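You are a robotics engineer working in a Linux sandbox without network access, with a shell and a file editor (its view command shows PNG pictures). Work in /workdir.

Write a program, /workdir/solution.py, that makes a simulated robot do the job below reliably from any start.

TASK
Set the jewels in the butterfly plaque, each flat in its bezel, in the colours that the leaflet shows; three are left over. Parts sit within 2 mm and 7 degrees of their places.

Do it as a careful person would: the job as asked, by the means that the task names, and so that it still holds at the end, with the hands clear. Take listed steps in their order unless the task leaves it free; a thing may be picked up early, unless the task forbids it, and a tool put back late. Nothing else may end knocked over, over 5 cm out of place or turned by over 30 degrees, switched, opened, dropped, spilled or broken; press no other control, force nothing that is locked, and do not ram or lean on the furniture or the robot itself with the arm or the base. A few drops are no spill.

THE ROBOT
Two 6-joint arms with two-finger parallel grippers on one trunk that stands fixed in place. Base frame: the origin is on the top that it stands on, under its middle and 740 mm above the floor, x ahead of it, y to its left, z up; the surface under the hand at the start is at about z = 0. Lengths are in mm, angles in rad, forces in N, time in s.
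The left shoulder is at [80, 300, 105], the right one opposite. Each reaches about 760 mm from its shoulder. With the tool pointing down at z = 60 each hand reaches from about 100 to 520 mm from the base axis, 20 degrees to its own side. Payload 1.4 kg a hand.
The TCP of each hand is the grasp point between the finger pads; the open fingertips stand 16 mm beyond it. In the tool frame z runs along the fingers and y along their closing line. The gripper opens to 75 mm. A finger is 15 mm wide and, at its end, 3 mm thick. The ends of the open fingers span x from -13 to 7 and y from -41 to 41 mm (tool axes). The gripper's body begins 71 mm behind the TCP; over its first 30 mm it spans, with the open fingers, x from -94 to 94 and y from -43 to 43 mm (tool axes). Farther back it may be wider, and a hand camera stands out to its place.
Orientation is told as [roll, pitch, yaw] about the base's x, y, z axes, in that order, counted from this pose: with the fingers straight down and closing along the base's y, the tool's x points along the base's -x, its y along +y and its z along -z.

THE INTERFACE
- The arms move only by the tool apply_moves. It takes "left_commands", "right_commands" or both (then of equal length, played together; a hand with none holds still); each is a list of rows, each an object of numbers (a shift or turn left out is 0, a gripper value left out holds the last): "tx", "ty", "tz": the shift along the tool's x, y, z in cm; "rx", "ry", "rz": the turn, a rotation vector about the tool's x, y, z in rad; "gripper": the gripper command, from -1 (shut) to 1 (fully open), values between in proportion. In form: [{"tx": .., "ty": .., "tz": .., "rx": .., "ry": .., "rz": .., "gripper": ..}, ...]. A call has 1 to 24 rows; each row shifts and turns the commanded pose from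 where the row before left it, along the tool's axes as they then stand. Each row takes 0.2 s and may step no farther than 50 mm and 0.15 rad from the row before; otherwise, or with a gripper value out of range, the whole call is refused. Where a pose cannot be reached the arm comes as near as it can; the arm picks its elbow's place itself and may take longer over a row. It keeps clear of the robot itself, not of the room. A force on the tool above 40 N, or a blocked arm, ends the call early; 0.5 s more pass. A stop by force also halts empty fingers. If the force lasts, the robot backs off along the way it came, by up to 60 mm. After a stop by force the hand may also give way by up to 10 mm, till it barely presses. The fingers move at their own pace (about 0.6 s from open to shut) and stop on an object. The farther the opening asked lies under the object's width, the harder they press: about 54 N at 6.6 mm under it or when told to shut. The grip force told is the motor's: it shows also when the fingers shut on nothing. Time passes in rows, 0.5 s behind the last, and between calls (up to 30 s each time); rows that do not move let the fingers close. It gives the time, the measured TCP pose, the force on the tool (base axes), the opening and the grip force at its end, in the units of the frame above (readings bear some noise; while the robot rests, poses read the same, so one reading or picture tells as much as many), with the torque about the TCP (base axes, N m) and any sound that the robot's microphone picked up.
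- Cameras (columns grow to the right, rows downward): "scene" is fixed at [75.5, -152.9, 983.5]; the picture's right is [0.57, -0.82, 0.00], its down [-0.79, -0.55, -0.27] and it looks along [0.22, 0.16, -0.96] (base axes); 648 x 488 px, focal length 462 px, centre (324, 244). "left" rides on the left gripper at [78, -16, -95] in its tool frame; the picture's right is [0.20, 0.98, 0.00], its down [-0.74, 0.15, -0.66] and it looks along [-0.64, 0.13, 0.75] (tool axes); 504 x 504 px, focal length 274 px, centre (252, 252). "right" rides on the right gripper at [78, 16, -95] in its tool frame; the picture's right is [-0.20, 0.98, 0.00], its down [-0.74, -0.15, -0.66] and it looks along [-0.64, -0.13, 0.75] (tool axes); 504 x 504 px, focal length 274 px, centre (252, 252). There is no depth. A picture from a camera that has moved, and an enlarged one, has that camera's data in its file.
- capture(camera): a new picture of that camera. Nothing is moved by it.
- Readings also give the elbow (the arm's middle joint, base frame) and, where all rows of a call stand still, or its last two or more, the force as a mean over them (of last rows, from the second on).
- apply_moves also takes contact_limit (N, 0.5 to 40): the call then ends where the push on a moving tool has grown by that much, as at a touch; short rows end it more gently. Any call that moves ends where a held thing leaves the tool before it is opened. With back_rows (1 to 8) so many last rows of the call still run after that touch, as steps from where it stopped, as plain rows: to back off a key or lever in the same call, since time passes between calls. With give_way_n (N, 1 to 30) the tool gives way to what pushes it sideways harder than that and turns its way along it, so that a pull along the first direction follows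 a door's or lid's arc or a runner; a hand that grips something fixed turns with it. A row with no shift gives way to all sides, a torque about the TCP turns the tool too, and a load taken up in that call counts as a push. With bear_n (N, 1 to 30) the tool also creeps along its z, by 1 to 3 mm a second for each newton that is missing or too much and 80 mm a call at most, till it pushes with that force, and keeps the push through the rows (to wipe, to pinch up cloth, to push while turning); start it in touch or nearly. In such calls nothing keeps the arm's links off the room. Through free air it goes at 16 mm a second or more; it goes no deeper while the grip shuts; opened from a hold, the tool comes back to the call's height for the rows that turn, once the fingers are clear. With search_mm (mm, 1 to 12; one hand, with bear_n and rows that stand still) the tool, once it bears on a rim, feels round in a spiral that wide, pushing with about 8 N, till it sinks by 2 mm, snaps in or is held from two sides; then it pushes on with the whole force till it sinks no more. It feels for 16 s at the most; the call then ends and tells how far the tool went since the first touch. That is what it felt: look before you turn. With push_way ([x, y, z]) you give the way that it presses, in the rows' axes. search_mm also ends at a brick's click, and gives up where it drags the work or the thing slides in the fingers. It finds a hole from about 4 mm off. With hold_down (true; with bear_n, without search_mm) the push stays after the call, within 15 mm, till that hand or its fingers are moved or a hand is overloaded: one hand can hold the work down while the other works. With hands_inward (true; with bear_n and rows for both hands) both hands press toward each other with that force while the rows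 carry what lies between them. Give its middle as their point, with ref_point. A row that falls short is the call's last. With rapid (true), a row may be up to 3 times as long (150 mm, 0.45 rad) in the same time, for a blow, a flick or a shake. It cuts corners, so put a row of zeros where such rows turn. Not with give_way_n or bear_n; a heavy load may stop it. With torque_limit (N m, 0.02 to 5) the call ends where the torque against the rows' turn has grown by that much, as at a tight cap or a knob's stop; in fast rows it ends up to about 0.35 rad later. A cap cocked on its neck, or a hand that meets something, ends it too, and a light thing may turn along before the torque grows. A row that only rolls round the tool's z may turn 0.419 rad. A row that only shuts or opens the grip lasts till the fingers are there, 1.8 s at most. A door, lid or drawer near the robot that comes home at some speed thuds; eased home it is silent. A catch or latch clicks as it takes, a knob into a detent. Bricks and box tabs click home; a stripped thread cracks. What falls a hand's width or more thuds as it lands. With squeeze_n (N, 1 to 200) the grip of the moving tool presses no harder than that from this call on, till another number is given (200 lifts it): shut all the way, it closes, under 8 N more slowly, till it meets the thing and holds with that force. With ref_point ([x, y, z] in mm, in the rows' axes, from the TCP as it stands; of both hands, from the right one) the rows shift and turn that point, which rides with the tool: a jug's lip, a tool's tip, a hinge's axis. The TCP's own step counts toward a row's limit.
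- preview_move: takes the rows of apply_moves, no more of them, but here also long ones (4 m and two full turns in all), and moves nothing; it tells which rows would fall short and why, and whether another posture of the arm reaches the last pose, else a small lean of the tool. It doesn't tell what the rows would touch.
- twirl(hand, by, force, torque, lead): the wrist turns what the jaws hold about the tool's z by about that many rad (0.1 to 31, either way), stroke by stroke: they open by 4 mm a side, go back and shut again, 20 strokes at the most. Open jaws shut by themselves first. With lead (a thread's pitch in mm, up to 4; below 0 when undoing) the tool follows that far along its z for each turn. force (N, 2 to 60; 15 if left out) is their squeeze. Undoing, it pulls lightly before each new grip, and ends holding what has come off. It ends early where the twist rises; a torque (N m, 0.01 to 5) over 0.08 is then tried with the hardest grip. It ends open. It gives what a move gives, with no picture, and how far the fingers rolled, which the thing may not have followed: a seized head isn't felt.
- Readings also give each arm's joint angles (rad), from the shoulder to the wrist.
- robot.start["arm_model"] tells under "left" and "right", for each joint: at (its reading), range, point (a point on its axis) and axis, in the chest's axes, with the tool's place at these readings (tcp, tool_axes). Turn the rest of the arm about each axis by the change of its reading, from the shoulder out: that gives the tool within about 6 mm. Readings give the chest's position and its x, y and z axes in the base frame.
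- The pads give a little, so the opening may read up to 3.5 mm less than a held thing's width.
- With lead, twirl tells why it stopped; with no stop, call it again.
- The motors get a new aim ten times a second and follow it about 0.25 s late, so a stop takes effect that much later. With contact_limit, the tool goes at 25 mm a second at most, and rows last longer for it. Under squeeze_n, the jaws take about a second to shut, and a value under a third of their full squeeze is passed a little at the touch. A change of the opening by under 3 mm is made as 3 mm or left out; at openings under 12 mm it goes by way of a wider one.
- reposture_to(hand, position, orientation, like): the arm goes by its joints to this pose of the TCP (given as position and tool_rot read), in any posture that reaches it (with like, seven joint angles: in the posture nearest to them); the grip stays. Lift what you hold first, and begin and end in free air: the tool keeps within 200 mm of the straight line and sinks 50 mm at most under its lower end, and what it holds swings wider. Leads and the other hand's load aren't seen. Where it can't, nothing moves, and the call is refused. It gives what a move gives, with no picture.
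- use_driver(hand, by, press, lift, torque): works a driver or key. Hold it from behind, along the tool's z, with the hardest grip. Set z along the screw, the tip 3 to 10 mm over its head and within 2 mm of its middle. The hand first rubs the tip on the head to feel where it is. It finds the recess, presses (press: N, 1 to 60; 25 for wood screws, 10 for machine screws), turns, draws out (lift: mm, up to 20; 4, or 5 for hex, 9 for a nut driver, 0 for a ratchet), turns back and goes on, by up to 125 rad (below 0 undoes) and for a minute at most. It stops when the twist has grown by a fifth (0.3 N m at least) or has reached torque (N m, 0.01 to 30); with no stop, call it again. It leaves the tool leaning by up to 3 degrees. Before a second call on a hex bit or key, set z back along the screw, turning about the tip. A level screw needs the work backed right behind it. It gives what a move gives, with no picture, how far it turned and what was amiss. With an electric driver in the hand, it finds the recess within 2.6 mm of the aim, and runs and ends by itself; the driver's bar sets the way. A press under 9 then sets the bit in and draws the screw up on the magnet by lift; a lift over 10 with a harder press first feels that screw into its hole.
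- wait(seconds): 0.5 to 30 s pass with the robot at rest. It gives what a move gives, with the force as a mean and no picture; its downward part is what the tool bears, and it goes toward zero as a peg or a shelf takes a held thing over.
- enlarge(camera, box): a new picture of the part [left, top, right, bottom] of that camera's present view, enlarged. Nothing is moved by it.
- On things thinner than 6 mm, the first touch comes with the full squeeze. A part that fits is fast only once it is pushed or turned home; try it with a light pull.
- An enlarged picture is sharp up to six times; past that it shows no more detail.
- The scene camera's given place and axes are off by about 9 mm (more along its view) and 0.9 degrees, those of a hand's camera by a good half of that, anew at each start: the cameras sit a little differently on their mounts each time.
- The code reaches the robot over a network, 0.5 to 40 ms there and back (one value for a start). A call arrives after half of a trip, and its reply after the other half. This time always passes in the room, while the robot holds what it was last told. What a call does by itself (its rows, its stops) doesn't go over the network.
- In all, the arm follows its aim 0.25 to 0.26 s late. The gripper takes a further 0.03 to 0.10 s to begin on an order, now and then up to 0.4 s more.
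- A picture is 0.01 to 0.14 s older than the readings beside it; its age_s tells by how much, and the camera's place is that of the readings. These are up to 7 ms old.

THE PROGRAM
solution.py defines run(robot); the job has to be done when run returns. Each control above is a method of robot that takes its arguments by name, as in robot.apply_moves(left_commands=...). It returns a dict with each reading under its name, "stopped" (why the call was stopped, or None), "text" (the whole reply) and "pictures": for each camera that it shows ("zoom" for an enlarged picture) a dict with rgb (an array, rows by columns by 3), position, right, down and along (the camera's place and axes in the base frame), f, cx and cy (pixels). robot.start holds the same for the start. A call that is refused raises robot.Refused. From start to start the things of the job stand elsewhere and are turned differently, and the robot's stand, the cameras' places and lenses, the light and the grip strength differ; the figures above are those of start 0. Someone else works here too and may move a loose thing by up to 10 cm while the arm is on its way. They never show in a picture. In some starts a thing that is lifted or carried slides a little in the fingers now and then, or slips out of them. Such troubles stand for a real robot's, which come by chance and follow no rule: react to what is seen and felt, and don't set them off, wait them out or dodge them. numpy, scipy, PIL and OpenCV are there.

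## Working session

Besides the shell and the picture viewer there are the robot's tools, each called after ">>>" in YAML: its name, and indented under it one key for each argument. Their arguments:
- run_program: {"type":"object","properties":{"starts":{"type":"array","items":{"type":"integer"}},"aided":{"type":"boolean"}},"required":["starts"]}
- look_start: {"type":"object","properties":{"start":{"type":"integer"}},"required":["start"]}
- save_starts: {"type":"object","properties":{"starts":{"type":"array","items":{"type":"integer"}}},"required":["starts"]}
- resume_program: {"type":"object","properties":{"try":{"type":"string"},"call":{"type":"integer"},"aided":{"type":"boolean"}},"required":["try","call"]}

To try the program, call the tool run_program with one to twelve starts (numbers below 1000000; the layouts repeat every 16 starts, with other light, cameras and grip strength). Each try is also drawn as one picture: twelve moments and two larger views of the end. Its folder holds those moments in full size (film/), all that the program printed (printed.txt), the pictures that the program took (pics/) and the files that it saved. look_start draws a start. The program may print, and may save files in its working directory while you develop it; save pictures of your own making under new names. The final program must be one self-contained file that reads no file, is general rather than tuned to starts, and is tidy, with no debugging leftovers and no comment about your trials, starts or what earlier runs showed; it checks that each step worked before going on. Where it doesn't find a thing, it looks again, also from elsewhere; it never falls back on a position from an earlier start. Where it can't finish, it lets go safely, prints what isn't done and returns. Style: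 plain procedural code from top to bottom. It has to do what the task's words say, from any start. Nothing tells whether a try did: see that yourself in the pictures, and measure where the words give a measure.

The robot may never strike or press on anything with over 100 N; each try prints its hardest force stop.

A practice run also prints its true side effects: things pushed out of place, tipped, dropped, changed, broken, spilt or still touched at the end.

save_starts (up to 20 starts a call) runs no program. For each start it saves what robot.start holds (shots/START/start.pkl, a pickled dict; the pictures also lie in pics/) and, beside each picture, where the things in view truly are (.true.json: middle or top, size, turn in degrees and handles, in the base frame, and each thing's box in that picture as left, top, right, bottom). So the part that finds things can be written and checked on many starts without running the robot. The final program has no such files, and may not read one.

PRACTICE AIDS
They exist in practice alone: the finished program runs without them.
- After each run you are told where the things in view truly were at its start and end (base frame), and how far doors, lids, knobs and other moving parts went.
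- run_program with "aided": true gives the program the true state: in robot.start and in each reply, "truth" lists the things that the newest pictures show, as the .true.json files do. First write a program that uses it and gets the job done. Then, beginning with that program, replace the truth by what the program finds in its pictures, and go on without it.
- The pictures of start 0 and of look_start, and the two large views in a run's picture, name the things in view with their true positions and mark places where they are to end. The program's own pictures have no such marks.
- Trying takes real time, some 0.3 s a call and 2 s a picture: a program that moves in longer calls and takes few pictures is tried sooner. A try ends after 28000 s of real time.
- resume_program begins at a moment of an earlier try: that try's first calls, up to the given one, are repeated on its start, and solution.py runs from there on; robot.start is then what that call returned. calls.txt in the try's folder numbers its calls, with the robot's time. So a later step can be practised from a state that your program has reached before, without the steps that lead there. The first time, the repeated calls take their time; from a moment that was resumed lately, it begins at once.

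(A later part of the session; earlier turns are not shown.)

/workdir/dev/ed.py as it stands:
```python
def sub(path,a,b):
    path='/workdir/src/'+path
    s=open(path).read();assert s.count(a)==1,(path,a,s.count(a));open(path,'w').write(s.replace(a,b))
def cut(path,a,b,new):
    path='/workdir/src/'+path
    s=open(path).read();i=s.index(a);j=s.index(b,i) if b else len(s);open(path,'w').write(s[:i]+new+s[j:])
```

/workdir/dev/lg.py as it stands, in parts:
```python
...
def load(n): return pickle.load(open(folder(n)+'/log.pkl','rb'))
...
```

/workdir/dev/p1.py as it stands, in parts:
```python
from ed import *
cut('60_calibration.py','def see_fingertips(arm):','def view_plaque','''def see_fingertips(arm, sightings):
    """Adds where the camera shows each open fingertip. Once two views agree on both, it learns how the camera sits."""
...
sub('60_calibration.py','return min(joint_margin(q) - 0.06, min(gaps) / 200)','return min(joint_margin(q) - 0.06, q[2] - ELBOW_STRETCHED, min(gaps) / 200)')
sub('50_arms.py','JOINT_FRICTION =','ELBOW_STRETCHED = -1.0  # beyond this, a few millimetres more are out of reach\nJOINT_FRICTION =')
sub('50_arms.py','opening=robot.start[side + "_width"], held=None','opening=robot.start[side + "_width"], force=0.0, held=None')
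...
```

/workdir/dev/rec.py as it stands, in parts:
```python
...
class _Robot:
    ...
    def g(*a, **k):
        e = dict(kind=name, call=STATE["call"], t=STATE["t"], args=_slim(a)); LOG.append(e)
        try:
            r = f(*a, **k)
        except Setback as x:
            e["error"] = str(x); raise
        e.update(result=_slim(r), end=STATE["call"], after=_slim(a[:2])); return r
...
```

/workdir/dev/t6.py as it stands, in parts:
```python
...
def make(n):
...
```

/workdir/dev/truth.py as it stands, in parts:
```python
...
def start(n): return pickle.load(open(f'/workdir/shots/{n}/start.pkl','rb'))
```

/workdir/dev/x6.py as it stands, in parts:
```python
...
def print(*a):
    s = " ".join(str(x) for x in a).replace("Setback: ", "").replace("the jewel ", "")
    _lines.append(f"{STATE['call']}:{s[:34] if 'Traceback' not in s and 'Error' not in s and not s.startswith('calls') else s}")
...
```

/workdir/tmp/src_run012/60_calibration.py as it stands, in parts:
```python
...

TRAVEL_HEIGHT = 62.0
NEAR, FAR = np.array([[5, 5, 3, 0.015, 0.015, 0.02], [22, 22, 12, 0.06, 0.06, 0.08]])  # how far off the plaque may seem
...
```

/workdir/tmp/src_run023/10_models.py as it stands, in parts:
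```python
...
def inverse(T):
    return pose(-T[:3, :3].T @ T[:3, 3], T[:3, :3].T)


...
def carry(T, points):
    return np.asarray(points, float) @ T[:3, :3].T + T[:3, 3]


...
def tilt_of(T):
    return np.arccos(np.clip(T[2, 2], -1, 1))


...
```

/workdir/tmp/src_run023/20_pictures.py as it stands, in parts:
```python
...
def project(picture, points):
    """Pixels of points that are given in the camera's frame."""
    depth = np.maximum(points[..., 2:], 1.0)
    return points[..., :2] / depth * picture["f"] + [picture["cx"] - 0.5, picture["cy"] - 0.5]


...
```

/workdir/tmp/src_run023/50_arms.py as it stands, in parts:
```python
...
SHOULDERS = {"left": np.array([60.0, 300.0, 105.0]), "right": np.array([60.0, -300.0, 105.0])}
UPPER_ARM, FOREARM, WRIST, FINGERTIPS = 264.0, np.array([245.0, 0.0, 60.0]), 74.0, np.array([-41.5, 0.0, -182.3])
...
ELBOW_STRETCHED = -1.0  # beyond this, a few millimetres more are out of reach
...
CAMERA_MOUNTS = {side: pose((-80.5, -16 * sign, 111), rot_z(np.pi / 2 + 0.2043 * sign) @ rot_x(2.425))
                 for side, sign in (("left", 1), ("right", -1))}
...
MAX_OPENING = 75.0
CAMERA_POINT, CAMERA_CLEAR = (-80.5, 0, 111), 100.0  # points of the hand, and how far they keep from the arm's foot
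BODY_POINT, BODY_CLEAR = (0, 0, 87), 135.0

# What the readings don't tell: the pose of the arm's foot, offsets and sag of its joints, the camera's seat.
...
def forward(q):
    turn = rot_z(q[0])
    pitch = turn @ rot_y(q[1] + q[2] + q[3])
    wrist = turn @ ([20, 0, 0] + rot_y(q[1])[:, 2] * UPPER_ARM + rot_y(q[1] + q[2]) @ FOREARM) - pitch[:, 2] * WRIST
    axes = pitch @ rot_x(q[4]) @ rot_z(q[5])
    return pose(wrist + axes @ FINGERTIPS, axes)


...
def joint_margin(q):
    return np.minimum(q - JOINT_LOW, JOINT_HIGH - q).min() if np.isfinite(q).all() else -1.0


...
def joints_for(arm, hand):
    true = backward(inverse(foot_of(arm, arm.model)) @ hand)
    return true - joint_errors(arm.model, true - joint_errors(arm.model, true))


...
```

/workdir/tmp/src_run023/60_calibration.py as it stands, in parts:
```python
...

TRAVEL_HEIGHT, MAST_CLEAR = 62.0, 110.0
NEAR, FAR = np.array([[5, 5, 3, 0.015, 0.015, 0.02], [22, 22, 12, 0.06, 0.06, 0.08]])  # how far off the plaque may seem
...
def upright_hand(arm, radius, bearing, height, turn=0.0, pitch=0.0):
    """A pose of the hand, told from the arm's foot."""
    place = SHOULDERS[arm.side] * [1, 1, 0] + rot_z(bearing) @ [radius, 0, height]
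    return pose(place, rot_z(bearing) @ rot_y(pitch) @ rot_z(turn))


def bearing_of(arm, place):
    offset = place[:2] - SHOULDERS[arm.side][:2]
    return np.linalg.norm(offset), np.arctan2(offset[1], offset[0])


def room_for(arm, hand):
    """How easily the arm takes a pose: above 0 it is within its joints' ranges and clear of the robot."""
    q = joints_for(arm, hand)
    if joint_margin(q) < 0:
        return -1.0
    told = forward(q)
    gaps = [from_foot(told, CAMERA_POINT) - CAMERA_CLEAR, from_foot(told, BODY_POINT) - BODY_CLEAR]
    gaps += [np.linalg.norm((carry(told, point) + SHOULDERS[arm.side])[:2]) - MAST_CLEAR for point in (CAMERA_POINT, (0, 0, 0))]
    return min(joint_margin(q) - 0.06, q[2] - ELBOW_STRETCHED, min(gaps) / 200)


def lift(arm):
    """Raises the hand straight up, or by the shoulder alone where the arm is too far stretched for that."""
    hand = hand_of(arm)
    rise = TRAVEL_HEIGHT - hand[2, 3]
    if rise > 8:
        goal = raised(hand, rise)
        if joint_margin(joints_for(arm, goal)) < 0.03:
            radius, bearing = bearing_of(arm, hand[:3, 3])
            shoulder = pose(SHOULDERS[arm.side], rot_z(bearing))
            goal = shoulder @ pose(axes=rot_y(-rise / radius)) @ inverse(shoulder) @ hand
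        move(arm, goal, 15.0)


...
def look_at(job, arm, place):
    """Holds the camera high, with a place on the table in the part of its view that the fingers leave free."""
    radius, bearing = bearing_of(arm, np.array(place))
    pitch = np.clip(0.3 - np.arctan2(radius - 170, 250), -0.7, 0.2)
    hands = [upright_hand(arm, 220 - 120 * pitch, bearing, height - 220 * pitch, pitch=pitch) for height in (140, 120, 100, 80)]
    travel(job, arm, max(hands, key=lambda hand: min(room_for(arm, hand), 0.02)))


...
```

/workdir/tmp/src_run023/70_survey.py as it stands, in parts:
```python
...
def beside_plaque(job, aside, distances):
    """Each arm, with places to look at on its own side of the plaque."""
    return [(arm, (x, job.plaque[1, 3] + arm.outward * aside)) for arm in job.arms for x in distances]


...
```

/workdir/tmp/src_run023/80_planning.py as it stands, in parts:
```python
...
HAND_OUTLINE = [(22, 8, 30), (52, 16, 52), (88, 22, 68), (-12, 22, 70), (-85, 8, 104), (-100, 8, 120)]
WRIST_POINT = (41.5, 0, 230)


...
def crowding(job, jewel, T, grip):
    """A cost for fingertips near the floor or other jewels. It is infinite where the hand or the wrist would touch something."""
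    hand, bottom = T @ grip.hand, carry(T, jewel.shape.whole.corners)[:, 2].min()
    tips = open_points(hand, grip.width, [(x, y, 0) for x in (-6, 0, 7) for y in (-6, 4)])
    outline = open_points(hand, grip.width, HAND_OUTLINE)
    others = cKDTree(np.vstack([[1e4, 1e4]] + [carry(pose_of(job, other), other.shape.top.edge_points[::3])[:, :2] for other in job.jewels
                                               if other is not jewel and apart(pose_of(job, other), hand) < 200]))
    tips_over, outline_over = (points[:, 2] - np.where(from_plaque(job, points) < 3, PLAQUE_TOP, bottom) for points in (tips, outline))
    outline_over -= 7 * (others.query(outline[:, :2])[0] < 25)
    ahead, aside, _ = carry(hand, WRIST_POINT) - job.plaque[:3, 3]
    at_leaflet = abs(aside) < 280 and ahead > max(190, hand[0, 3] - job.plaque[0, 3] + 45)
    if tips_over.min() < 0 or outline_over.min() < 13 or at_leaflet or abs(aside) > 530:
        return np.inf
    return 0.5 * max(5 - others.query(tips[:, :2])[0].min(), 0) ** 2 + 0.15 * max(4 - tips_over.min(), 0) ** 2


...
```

View /workdir/tmp/a.png

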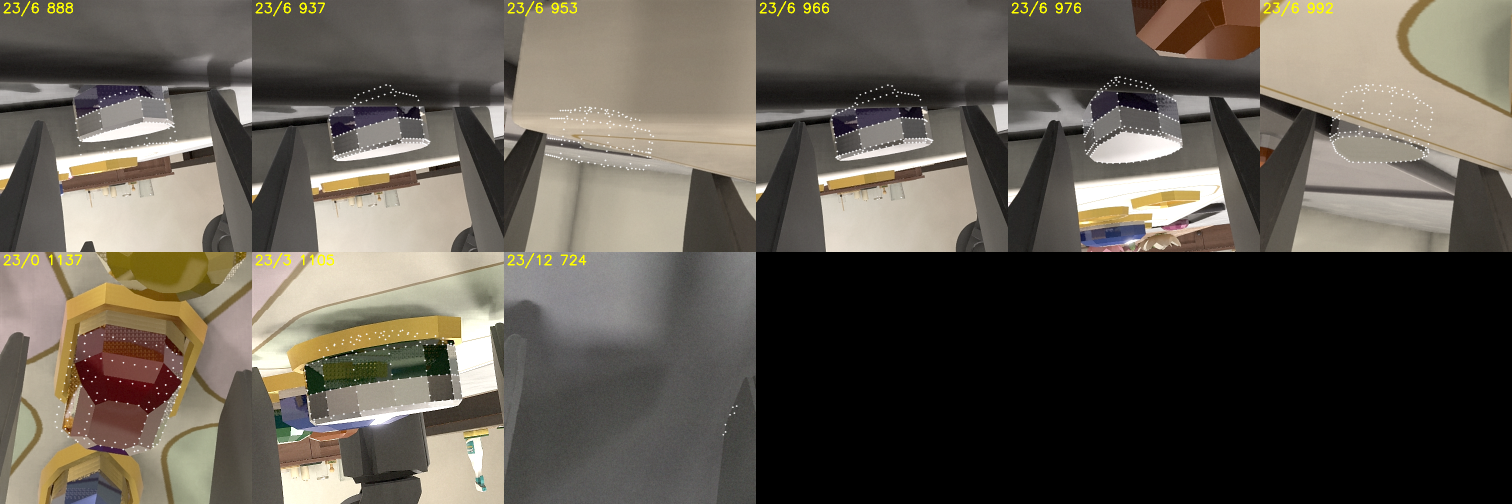

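```bash
cd /workdir/dev; python3 tr.py 23/0 1100 1150 | grep -v move | cut -c1-170; cp ../tmp/a.png ../tmp/b.png; python3 tr.py 23/12 708 735 | cut -c1-190
```

```text
1100     tumbled square whole 0.39 [3.5, -1.2, 2.3, -113.5, 29.8, 110.8]
1103 identify left [593. 147.  14.] 23 None
1104     jewel round top 0.13 [0.4, 3.5, -2.6, -2.0, -4.3, 4.8]
1104     jewel marquise top 0.13 [-0.0, 1.5, -7.5, 1.5, -2.8, -5.8]
1104     jewel oblong top 0.13 [0.1, -1.7, -6.6, 4.9, 8.4, 11.9]
1104 identify left [579. 218.  14.] 17 None
1105     jewel marquise top 0.12 [1.4, 2.3, -5.3, 2.1, -1.9, -0.6]
1105     jewel oblong top 0.13 [1.0, 3.0, -5.3, -1.4, 1.0, 8.2]
1105     jewel oval top 0.08 [1.8, 2.5, -5.3, -1.8, 1.4, 7.2]
1105 identify left [575. 299.  14.] 17 None
1106     jewel round top 0.16 [-2.6, 0.3, -2.8, 1.4, 2.5, -2.7]
1106     jewel oval top 0.10 [0.2, 0.4, -6.7, 3.2, 2.6, -8.9]
1106     jewel oblong top 0.11 [2.9, -2.0, -3.2, 6.1, 2.8, 0.7]
1117 fingers 75.0 -> 74.8 
1118 fingers 75.0 -> 74.8 
1121 identify right [187.   4.  14.] 19 ('square', array([197.,   1., 111.]))
1122     jewel oval top 0.13 [0.3, -4.2, -3.3, -0.3, -0.7, -2.8]
1122     jewel oblong top 0.23 [-0.2, -3.4, -1.0, -2.5, 4.9, -2.0]
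1122     jewel marquise top 0.15 [-1.5, -3.3, -1.3, -3.1, 9.7, 3.8]
1122     tumbled square whole 0.81 [10.2, -3.7, -3.6, -111.7, 28.1, 111.2]
1122 identify right [323. 147.  31.] 17 ('square', array([314., 128., -10.]))
1123     tumbled square whole 0.50 [-8.5, -18.1, -6.8, 8.3, -0.5, -10.1]
1123 PICK  the jewel lies turned
1123 fingers 75.0 -> 74.8 
1127 identify left [314. 127.  32.] 17 ('square', array([324., 133., 165.]))
1128     jewel oblong top 0.63 [-5.0, 1.2, -2.1, 0.2, 0.3, -0.6]
1128     jewel oval top 0.23 [-1.5, 0.1, 0.6, -2.1, -7.7, 3.1]
1128     tumbled square whole 0.54 [10.1, 5.9, -8.0, -3.7, 11.3, 165.3]
1128 fingers 75.0 -> 74.8 
1129 fingers 75.0 -> 74.8 
1130 PICK  the jewel is not between the open fingers
1130 fingers 75.0 -> 74.8 
1132 identify left [324. 134.  32.] 17 ('square', array([324., 135., 163.]))
1133     jewel oblong top 0.63 [-6.7, -1.8, -2.0, -0.4, 0.5, 3.2]
1133     jewel oval top 0.25 [-5.3, 0.0, -2.2, 6.7, -5.7, 2.9]
1133     jewel teardrop top 0.17 [2.1, -0.9, -2.2, -1.2, 4.3, 2.4]
1133     tumbled square whole 0.50 [0.6, 0.4, -10.7, 4.8, 14.2, 163.5]
1133 fingers 35.0 -> 34.7 
1137     jewel square top 0.24 [0.8, -1.2, 0.6, 1.2, 1.9, -1.4]
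1137     jewel square top 0.24 [-1.9, 0.1, 0.2, 1.9, 8.7, 0.8]
1137     jewel square top 0.25 [2.9, -1.2, -0.2, -0.0, -0.1, -1.5]
1138 fingers 75.0 -> 74.8 
1139 fingers 75.0 -> 74.8 
1140 PICK  the jewel lies turned
1140 fingers 75.0 -> 74.8 
1143 identify left [325. 136.  29.] 17 ('square', array([ 321.,  130., -103.]))
1144     jewel oblong top 0.52 [1.6, 1.3, -2.0, 0.3, -0.2, -0.3]
1144     jewel oval top 0.19 [-1.6, -0.7, 0.3, -5.1, 7.6, 2.5]
1144     tumbled square whole 0.52 [-4.4, -6.4, -5.0, -20.9, 13.4, -102.9]
1144 fingers 75.0 -> 74.8 
1145 fingers 75.0 -> 74.8 
1146 PICK  the jewel is not where it was
1146 fingers 75.0 -> 74.8 
1148 identify left [324. 130.  32.] 17 None
1149     jewel oblong top 0.52 [4.2, -0.4, -2.5, -0.6, -0.5, -0.6]
1149     jewel oval top 0.19 [0.2, -0.2, 1.8, -0.7, 8.5, -1.3]
1149     tumbled square whole 0.49 [-2.1, 2.7, -10.2, -1.8, 10.3, -104.6]
1149     tumbled square whole 0.49 [0.9, 1.4, -10.4, -1.9, -4.6, -105.1]
708     off [ 0.1 -0.3  6.8 -0.3 -0.   0.1] [0.3 6.7 6.8]
708   move l [204.7   7.8  25.2] err [-0.  -0.7  1. ] [-0.1 -0.4  0.1] droop [ 12.  -7.   9. -14.  -0.  -0.] F [ 1. -1.  3.]
709     plaque [-0.  -0.4 -0.1  0.  -0.   0. ] 
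710     held [  0.9   0.3  -6.4   0.1  -0.  -11.2]
711     jewel round top 0.50 [-0.1, 0.0, 0.1, 0.1, 0.2, -0.0]
711     off [ 0.3  0.4  0.   0.2 -0.3  0.1] [ 0.5 -0.   0.1]
711 fingers 30.8 -> 30.6 
712   move l [204.7   7.7  41.4] err [ 0.6 -0.3 -1.6] [-0.   0.1 -0. ] droop [ 11. -15.   9. -13.  -0.   1.] F [-0.  0.  0.]
713     plaque [ 0.3  0.1  0.4 -0.1 -0.   0. ] 
715     jewel round top 0.47 [0.5, -0.2, -0.0, -0.1, -0.2, 0.2]
715     off [ 0.5 -0.2 -0.  -0.1 -0.2  0.2] [ 0.5 -0.1  0. ]
715 FILL  
715 PICK  the jewel is not between the open fingers
715 fingers 75.0 -> 74.5 
716   move l [205.1   7.1  62. ] err [ 0.4 -0.3  0.3] [ 0.2 -0.5 -0. ] droop [ 11. -13.   7. -10.  -1.   0.] F [-0. -0. -0.]
717   move l [292.4 176.7  62. ] err [ 0.5 -0.1  1. ] [ 0.4 -0.5  0. ] droop [ 12. -12.   6.  -9.  -4.  -1.] F [ 1. -1.  0.]
718 identify left [292. 177.  12.] -24 ('round', array([293., 178.,  19.]))
719     jewel round top 0.37 [-0.1, -0.0, 0.8, -0.1, -1.3, 8.3]
719     jewel hexagon top 0.17 [4.3, -2.4, -10.4, 1.8, 0.9, 0.8]
719     jewel square top 0.14 [0.9, -0.9, -5.5, 2.5, 1.8, 4.0]
719 fingers 36.6 -> 36.8 
720   move l [292.5 177.7  29. ] err [ 0.4 -0.8  3. ] [-0.2 -0.5 -0.1] droop [ 13.  -9.   7. -10.  -4.  -1.] F [1. 0. 0.]
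721   move l [292.5 177.7  29. ] err [-0.1  0.2  1.2] [-0.1  0.   0.2] droop [ 12.  -9.   8. -12.  -4.  -1.] F [-0. -1.  0.]
722   move l [292.6 177.7  11. ] err [ 0.1 -0.2  1.5] [-0.1 -0.4 -0.3] droop [ 12.  -7.   7. -12.  -4.  -0.] F [-1.  1. -0.]
724     jewel round top 0.00 [-2.4, 9.0, 4.7, -1.6, 0.6, -2.6]
724     jewel round top 0.00 [0.0, 30.4, 2.1, 6.6, 2.3, -9.1]
724     jewel round top 0.00 [-2.1, 30.2, 3.7, 15.9, -3.6, -4.5]
724   move l [292.7 177.5  62. ] err [ 0.5 -0.4 -0.9] [-0. -0.  0.] droop [ 13.  -7.   7. -11.  -4.  -1.] F [ 1. -0. -0.]
725 fingers 75.0 -> 75.0 
726 fingers 75.0 -> 75.0 
727 PICK  the jewel is not where it was
727 fingers 75.0 -> 75.0 
728   move l [292.5 177.7  62. ] err [-0.1  0.1 -0.3] [ 0.1 -0.  -0.1] droop [ 13.  -7.   6. -10.  -4.  -1.] F [ 1. -0. -0.]
729 identify left [292. 178.  13.] -24 None
730     tumbled round whole 0.01 [0.6, 4.9, 8.3, -144.1, 92.3, -2.0]
730   move l [317.  233.2 223.5] err [ 2.4 -0.9  0.9] [ 0.1 -0.3 -0.1] droop [13. -9.  8. -9. -4. -1.] F [-0.  0. -0.]
732 identify left [359. 242.  14.] 130 ('oval', array([361., 242.,  10.]))
733     jewel oval top 0.45 [0.4, -0.4, -0.3, -0.2, -0.6, -3.5]
733     jewel oblong top 0.18 [-0.0, -0.3, 1.6, -1.3, -2.8, -1.9]
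733 identify left [379. 164.  14.] -26 ('round', array([379., 164.,   4.]))
734     jewel round top 0.37 [-0.3, 0.0, 0.7, -0.6, -0.7, 0.4]
734     jewel hexagon top 0.14 [-0.5, -0.1, -2.9, 2.0, -3.4, 1.2]
734     jewel square top 0.12 [1.5, -1.5, -4.1, 2.1, -4.1, 2.6]
734 identify left [423. 174.  14.] 135 ('oval', array([424., 173., 158.]))
735     jewel oval top 0.40 [-0.5, 0.1, -0.0, 0.1, 0.9, -0.4]
735     jewel oblong top 0.16 [-2.0, -0.2, -2.2, 0.6, 2.0, 0.1]
735 identify left [425. 241.  14.] -131 ('round', array([427., 241.,  -3.]))
```

View /workdir/tmp/a.png

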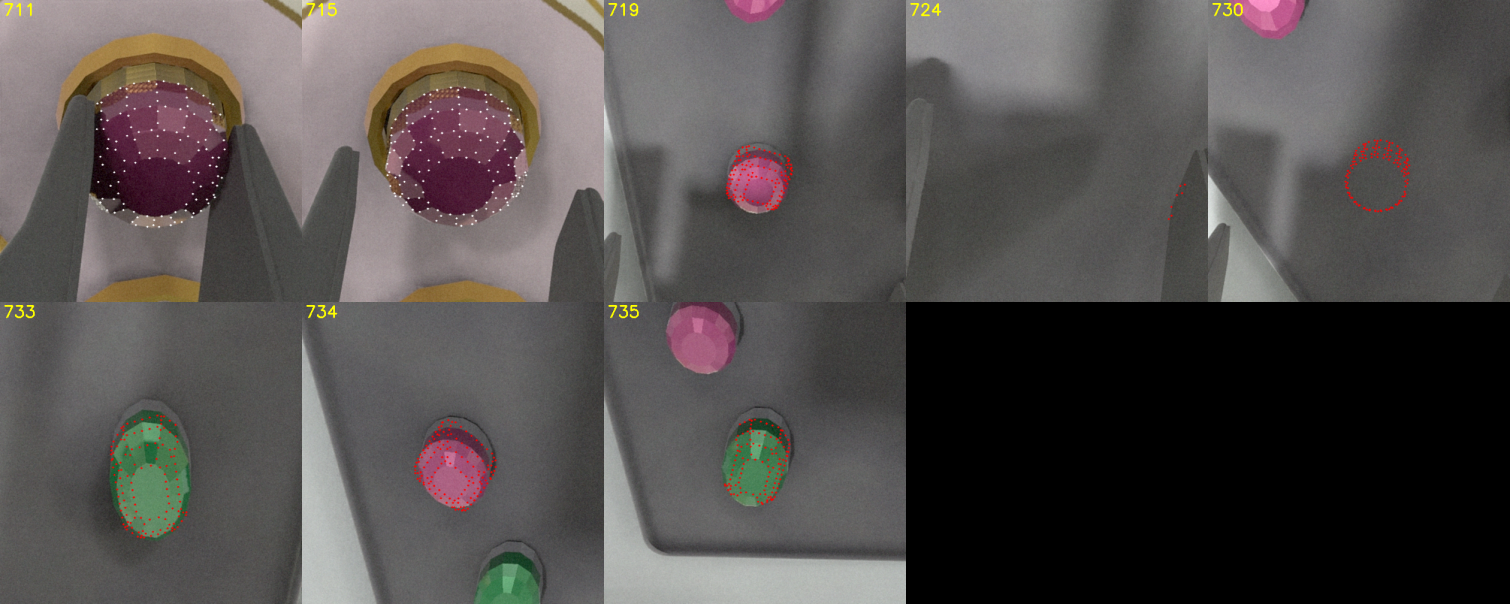

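```bash
cd /workdir/dev; cat > t18.py <<'EOF'
from lg import *
NS=SimpleNamespace
up,tip=[],[]
for n in sys.argv[1:]:
    L=load(n)
    for k,e in enumerate(L):
        if e['kind']=='identify' and len(e['args'])>5 and e['args'][5] and e.get('result'):
            nm=e['args'][5];r=e['result']
            F=[x for x in L[k:k+12] if x['kind'] in('find_jewel','find_tumbled') and x['call']==e['end']]
            pc=[x for x in L[k:k+3] if x['kind']=='enlarge'][0]
            tr=[t for t in pc['r'].get('truth',[]) if nm in t['name'] and 'jewel' in t['name']]
            if not tr: continue
            t=min(tr,key=lambda t:np.linalg.norm(np.array(t['centre'])[:2]-r['pose'][:2,3]))
            s=[x['result'][0] for x in F if x['kind']=='find_jewel' and x['args'][1][0]==nm]
            if s and not any(x['kind']=='find_tumbled' for x in F):
                (up if t.get('tilt',0)<25 else tip).append((round(float(s[0]),2),nm,t.get('tilt',0),n,e['call']))
print(len(up),np.percentile([u[0] for u in up],[0,2,5,10,25,50]))
print(sorted(up)[:14])
print(sorted(tip)[::-1][:30])
EOF
python3 t18.py 23/0 23/3 23/6 23/12
```

```text
180 [0.25 0.28 0.37 0.41 0.45 0.51]
[(0.25, 'oblong', 22, '23/12', 254), (0.25, 'oblong', 22, '23/12', 306), (0.26, 'oblong', 22, '23/12', 264), (0.27, 'oblong', 22, '23/12', 286), (0.28, 'oblong', 22, '23/12', 276), (0.29, 'oblong', 22, '23/12', 296), (0.35, 'oblong', 22, '23/12', 312), (0.35, 'oval', 0, '23/12', 1135), (0.35, 'round', 0, '23/12', 686), (0.37, 'round', 0, '23/12', 354), (0.37, 'round', 0, '23/12', 718), (0.37, 'round', 0, '23/12', 761), (0.38, 'oval', 18, '23/12', 1152), (0.38, 'round', 0, '23/6', 627)]
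[(0.49, 'oval', 54, '23/12', 1208), (0.32, 'square', 180, '23/0', 1018), (0.29, 'square', 180, '23/0', 1039), (0.29, 'square', 180, '23/0', 1028), (0.25, 'oblong', 90, '23/6', 229)]
```

```bash
cd /workdir/dev; cat > t19.py <<'EOF'
from lg import *
NS=SimpleNamespace
import collections
A=collections.defaultdict(list);B=[]
for n in sys.argv[1:]:
    L=load(n)
    for k,e in enumerate(L):
        if e['kind']=='pick':
            pl=e['args'][1];g=pl['grip']
            nxt=[i for i in range(k+1,len(L)) if L[i]['kind'] in('pick','recover','set_down','set_in_bezel')]
            S=[x for x in L[k:nxt[0] if nxt else None] if x['kind']=='set_fingers' and x['args'][1]==0 and 'after' in x]
            if not S: continue
            d=S[0]['after'][0]['opening']-g['width']
            H=[x for x in L[k:nxt[0]] if x['kind']=='see_jewel'][-1]
            if not g['spoilt']: A[pl['jewel']['shape']].append(d)
            else: B.append((round(d,1),pl['jewel']['shape'][:4],round(g['width']),round(np.degrees(tilt_of(pl['start']))),'ok' if H.get('result') is not None and not e.get('error') else 'X'))
for k,v in A.items(): print(k,len(v),np.round(np.percentile(v,[0,50,100]),1))
print(*sorted(B))
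EOF
python3 t19.py 23/0 23/3 23/6 23/12 | sed 's/np.float64//g; s/[(),'"'"']//g'
```

```text
marquise 8 [-0.9 -0.7 -0.5]
oblong 8 [-1.  -0.6 -0.5]
round 28 [-1.  -1.  -0.8]
hexagon 16 [-0.9 -0.7 -0.4]
teardrop 21 [-0.9 -0.7 -0.7]
square 16 [-0.8 -0.6  2.4]
oval 16 [-0.8 -0.7 -0.7]
-38.9 marq 39 1 X -25.9 tear 39 90 X -17.1 tear 39 90 X -7.5 tear 39 90 X -7.2 tear 39 90 ok -6.9 tear 39 90 X -6.9 tear 39 91 X -5.9 oval 29 54 X -4.9 oblo 22 180 ok -1.8 oval 31 179 ok -1.4 hexa 27 91 ok -1.4 marq 39 1 ok -1.4 roun 21 91 ok -1.4 roun 21 93 ok -1.3 marq 40 91 ok -1.3 marq 40 136 ok -1.3 roun 21 90 ok -1.2 hexa 25 91 ok -1.2 hexa 25 91 ok -1.2 hexa 25 143 ok -1.2 oval 32 90 ok -1.2 oval 32 91 ok -1.2 oval 32 91 ok -1.2 tear 28 104 ok -1.1 hexa 25 91 ok -1.1 roun 21 90 ok -1.1 roun 21 91 ok -1.1 tear 28 180 ok -1.1 tear 40 34 ok -1.0 oval 16 91 ok -1.0 oval 32 0 ok -1.0 roun 21 180 ok -1.0 roun 21 180 ok -0.9 hexa 25 91 ok -0.9 hexa 25 180 ok -0.9 oblo 27 90 ok -0.9 oval 32 142 ok -0.9 squa 19 91 ok -0.8 oblo 27 91 ok -0.8 roun 21 67 ok -0.8 roun 21 180 ok -0.8 squa 19 90 ok -0.8 tear 41 180 ok -0.7 oblo 27 91 ok -0.7 oblo 27 138 ok -0.7 oblo 27 180 ok -0.7 squa 19 90 ok -0.7 squa 19 90 ok -0.7 squa 19 139 ok -0.7 tear 41 179 ok -0.6 hexa 22 180 ok -0.5 hexa 22 180 ok -0.5 oblo 18 92 ok -0.5 squa 19 90 ok -0.5 squa 19 90 ok 1.8 tear 41 180 ok 5.9 squa 19 180 ok
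```

```bash
cd /workdir/dev; cat t16.py; cat t13.py; cat t15.py
```

```text
from lg import *
NS=SimpleNamespace
def feats(q,side):
    H=forward(q);S=SHOULDERS[side];P=carry(H,[(88,0,68),(41.5,0,200),(-80.5,0,111),(0,0,87),(0,0,0)]);m=-S[:2];w=P[1,:2]
    seg=np.linalg.norm(m-w*np.clip(m@w/(w@w),0,1));el=-(20+264*np.sin(q[1]))*np.sin(q[0])*-np.sign(S[1])
    return np.r_[np.linalg.norm(P[:2,:2]-m,axis=1),seg,np.linalg.norm(P[:,:2],axis=1),el]
print('mast: fb wr seg | foot: fb wr cam body tip | elbow out')
A={};R=[]
for f in sorted(glob.glob('../runs/*/log.pkl')):
    n=f.split('/')[2].replace('_start','/')
    if int(n[:3]) not in(12,20,23): continue
    L=load(n);F=[];E=[]
    for e in L:
        if e['kind']=='apply_moves':
            side=list(e['kw'])[0].split('_')[0];x=feats(read_joints(e['r'],side),side)
            if 'text' not in e['r']: F.append(x);E.append(x[-1]*(side=='right'))
            elif 'meet the robot' in e['r']['text'] or 'blocked' in e['r']['text']: R.append(x)
    F=np.array(F);A[n]=F;print(n,int(n[4:])%16,np.nanmin(F,0)[:-1].round().astype(int),round(np.nanmax(E)));load.cache_clear()
R=np.array(R);print(R[(R[:,2]>100)].round().astype(int));pickle.dump((A,R),open('../tmp/feats.pkl','wb'))
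from t6 import *
from scipy.optimize import minimize
def com(sh):
    c=sh.whole.corners;H=ConvexHull(c);m=c.mean(0);v=np.array([abs(np.linalg.det(c[s]-m)) for s in H.simplices]);return v@((c[H.simplices].sum(1)+m)/4)/v.sum()
def rest(sh,T,floor):
    c=sh.whole.corners-com(sh);R=T[:3,:3].copy();p=carry(T,com(sh))
    for k in range(1500):
        w=c@R.T;lo=w[w[:,2].argmin()];ax=np.cross(lo,[0,0,1.]);R=Rotation.from_rotvec(unit(ax)*0.01*(1-k/1520)).as_matrix()@R
    return pose((*p[:2],floor-(c@R.T)[:,2].min()),R)@pose(-com(sh))
rng=np.random.default_rng(int(sys.argv[1]));res=[]
for it in range(int(sys.argv[2])):
    n=rng.integers(16);job=make(n);i=rng.integers(13)
    for k in range(i+1):
        j=[j for j in job.jewels if j.seat is None and j.col==names[k] and j.shape.name==BEZELS[k][0]][0];job.vacated.append(j.pose)
        if k<i: j.seat=k
    seat=job.plaque@SEATS[i]
    while 1:
        p=j.pose[:3,3]+(seat[:3,3]-j.pose[:3,3])*rng.uniform(0,1.1)+rng.normal(size=3)*25;d=from_plaque(job,p)
        if abs(d)>8 and not -8<d<12 and all(apart(pose_of(job,o),pose(p))>30 for o in job.jewels if o is not j): break
    while 1:
        T=rest(j.shape,pose(p,Rotation.random(random_state=rng.integers(1e6)).as_matrix())@inverse(JEWEL_MIDDLE),20 if d<0 else 2)
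        if tilt_of(T)>0.5: break
    j.pose=T;s=f'{n} {j.shape.name} ({p[0]:.0f},{p[1]:.0f}) d{d:.0f} ';t0=time.time();ok=False
    for step in range(5):
        s+='%.0f '%np.degrees(tilt_of(j.pose))
        if tilt_of(j.pose)<0.3: ok=best_transfer(job,j,j.pose,seat,5).arm is not None;s+='direct' if ok else 'relay';ok=True;break
        pl=best_transfer(job,j,j.pose,None)
        if pl.arm is None: s+='NOPICK';break
        H=pl.start@pl.grip.hand;job.tried.append(H);pl.arm.held,pl.arm.grip=j,pl.grip;r=best_relay(job,pl.arm,seat);pl.arm.held=None
        if r is None: s+='NORELAY';break
        job.tried.append(r@pl.grip.hand)
        s+='[%s w%.0f %.2f r%.2f>%.2f %.0f] '%(pl.arm.side[0],pl.grip.width,pitch(H),H[2,1],pitch(r@pl.grip.hand),np.degrees(tilt_of(r)))
        j.pose=rest(j.shape,r,carry(r,j.shape.whole.corners)[:,2].min())
    res.append((ok,step,time.time()-t0))
    if it<14 or not ok or step>2: print(s,'%.0fs'%(time.time()-t0))
print(np.mean(res,0),np.max(res,0))
from lg import *
NS=SimpleNamespace
P=dict(tip=(0,0,0),cam=(-80.5,0,111),body=(0,0,87),fb=(88,0,68),mot=(41.5,0,130),wr=(41.5,0,200))
print(list(P))
for n in sys.argv[1:]:
    L=load(n)
    for k,e in enumerate(L):
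        if e['kind']=='apply_moves' and 'text' in e['r'] and not e['r']['stopped']:
            side=list(e['kw'])[0].split('_')[0];t=e['r']['text'];i=t.find('(row');H=read_hand(e['r'],side)
            print(n,e['call'],'mast',np.array([np.linalg.norm(carry(H,p)[:2]) for p in P.values()]).round().astype(int),'foot',np.array([np.linalg.norm((carry(H,p)-SHOULDERS[side])[:2]) for p in P.values()]).round().astype(int),'z',round(H[2,3]),round(e['r'][side+'_width']),t[i+6:i+75].replace('\n',' '))
```

```bash
cd /workdir/dev; cat > e.py <<'EOF'
from ed import *
# room_for
cut('60_calibration.py','def room_for(arm, hand):','def lift(arm):','''def room_for(arm, hand):
    """How easily the arm takes a pose: above 0 it is within its joints' ranges and clear of the robot and the wall."""
    q = joints_for(arm, hand)
    if joint_margin(q) < 0:
        return -1.0
    camera, body, tips, wrist = carry(forward(q), [CAMERA_POINT, BODY_POINT, (0, 0, 0), WRIST_POINT])[:, :2]
    mast = -SHOULDERS[arm.side][:2]
    forearm = wrist * np.clip(mast @ wrist / (wrist @ wrist), 0, 1)
    from_own_foot = np.linalg.norm([camera, body, wrist], axis=1) - [CAMERA_CLEAR, 135, 130]
    from_mast = np.linalg.norm([camera, tips, wrist, forearm] - mast, axis=1) - [110, 110, 95, 80]
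    elbow_room = 62 + (20 + UPPER_ARM * np.sin(q[1])) * abs(np.sin(q[0]))
    return min(joint_margin(q) - 0.06, q[2] - ELBOW_STRETCHED, min(*from_own_foot, *from_mast, 2 * elbow_room) / 200)


''')
sub('60_calibration.py','TRAVEL_HEIGHT, MAST_CLEAR = 62.0, 110.0','TRAVEL_HEIGHT = 62.0')
sub('50_arms.py','''CAMERA_POINT, CAMERA_CLEAR = (-80.5, 0, 111), 100.0  # points of the hand, and how far they keep from the arm's foot
BODY_POINT, BODY_CLEAR = (0, 0, 87), 135.0
''','''CAMERA_POINT, BODY_POINT, WRIST_POINT = (-80.5, 0, 111), (0, 0, 87), (41.5, 0, 200)
CAMERA_CLEAR = 100.0  # of the arm's foot
''')
sub('80_planning.py','WRIST_POINT = (41.5, 0, 230)\n','')
sub('80_planning.py','carry(hand, WRIST_POINT) - job.plaque[:3, 3]','carry(hand, np.add(WRIST_POINT, (0, 0, 30))) - job.plaque[:3, 3]')
EOF
python3 e.py; ../build.sh; cat > t20.py <<'EOF'
from lg import *
NS=SimpleNamespace
import collections
for f in sorted(glob.glob('../runs/02[03]*/log.pkl')):
    n=f.split('/')[2].replace('_start','/');L=load(n);C=collections.Counter();ex={}
    for e in L:
        if e['kind']=='move' and 'after' in e:
            A=NS(**e['args'][0]);H=e['args'][1];r=room_for(A,H)
            if r<0:
                q=joints_for(A,H);camera, body, tips, wrist = carry(forward(q), [CAMERA_POINT, BODY_POINT, (0, 0, 0), WRIST_POINT])[:, :2]
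                mast = -SHOULDERS[A.side][:2];forearm = wrist * np.clip(mast @ wrist / (wrist @ wrist), 0, 1)
                g=dict(wf=np.linalg.norm(wrist)-130,wm=np.linalg.norm(wrist-mast)-95,fm=np.linalg.norm(forearm-mast)-80,el=62 + (20 + UPPER_ARM * np.sin(q[1])) * abs(np.sin(q[0])))
                for k,v in g.items():
                    if v<0: key=k+A.side[0]+('H' if H[2,3]>85 else '');C[key]+=1;ex[key]=min(ex.get(key,0),round(v))
    print(n,{k:(C[k],ex[k]) for k in C});load.cache_clear()
EOF
python3 t20.py
```

```text
020/124 {}
020/136 {}
020/140 {}
020/145 {}
020/28 {}
020/30 {'wflH': (1, -39), 'ellH': (1, -118), 'ell': (1, 0)}
020/32 {}
020/35 {}
020/39 {}
020/45 {}
023/0 {'wmr': (5, -11), 'fmr': (12, -48), 'ell': (14, -54), 'wml': (10, -22), 'fml': (10, -24)}
023/12 {'wml': (1, -66), 'fml': (1, -51), 'ell': (6, -72), 'elr': (9, -38), 'wfr': (3, -11)}
023/3 {'fml': (4, -13), 'elr': (12, -50), 'ell': (5, -5)}
023/6 {'wml': (12, -61), 'fml': (17, -52), 'ell': (28, -86), 'wmr': (2, -79), 'fmr': (2, -65)}
```

```bash
cd /workdir/dev; cat > e.py <<'EOF'
from ed import *
sub('60_calibration.py','''    hands = [upright_hand(arm, 220 - 120 * pitch, bearing, height - 220 * pitch, pitch=pitch) for height in (140, 120, 100, 80)]
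''','''    hands = [upright_hand(arm, out - 120 * pitch, bearing, height - 220 * pitch, pitch=pitch)
             for out in (220, 260, 300) for height in (140, 120, 100)]
''')
EOF
python3 e.py; ../build.sh; cat > t21.py <<'EOF'
from t6 import *
got=[]
lib.travel=lambda job,arm,hand: got.append(hand)
for n in range(16):
    job=make(n);out=[]
    views=[(a,job.plaque[:2,3]) for a in job.arms]+[(a,(280,y)) for a in job.arms for y in(50,250,-150)]*(n==0)+beside_plaque(job,280,(420,280,150))+beside_plaque(job, 230, (330, 180, 520)) + beside_plaque(job, 0, (180, 330, 520)) + beside_plaque(job, 340, (400, 220))+[(a,job.plaque[:2,3]+[330,s]) for a in job.arms for s in(0,-150,150)]
    for a,p in views:
        look_at(job,a,p);H=got[-1];r=room_for(a,H);rad,b=bearing_of(a,np.array(p));pt=np.clip(0.3 - np.arctan2(rad - 170, 250), -0.7, 0.2)
        o=bearing_of(a,H[:3,3])[0]+120*pt;h=H[2,3]+220*pt
        uv=project(job.robot.start['pictures'][a.side],carry(inverse(H@CAMERA_MOUNTS[a.side]),(*p,10)))
        if r<0.02 or o>225 or h<135: out.append('%s(%.0f,%.0f)r%.2f o%.0f h%.0f v%.0f'%(a.side[0],*p,r,o,h,uv[1]))
    print(n,job.plaque[:2,3].round(),*out)
EOF
python3 t21.py | cut -c1-420
```

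```text
0 [329. 122.]
1 [336.   9.]
2 [225.  43.]
3 [240.  63.]
4 [297.   0.]
5 [255. -28.]
6 [335. 202.]
7 [224. -10.]
8 [294. 226.]
9 [324.  -2.]
10 [212.   4.]
11 [320. 106.]
12 [291. -73.]
13 [352. 217.]
14 [250. -89.]
15 [277. 221.]
```

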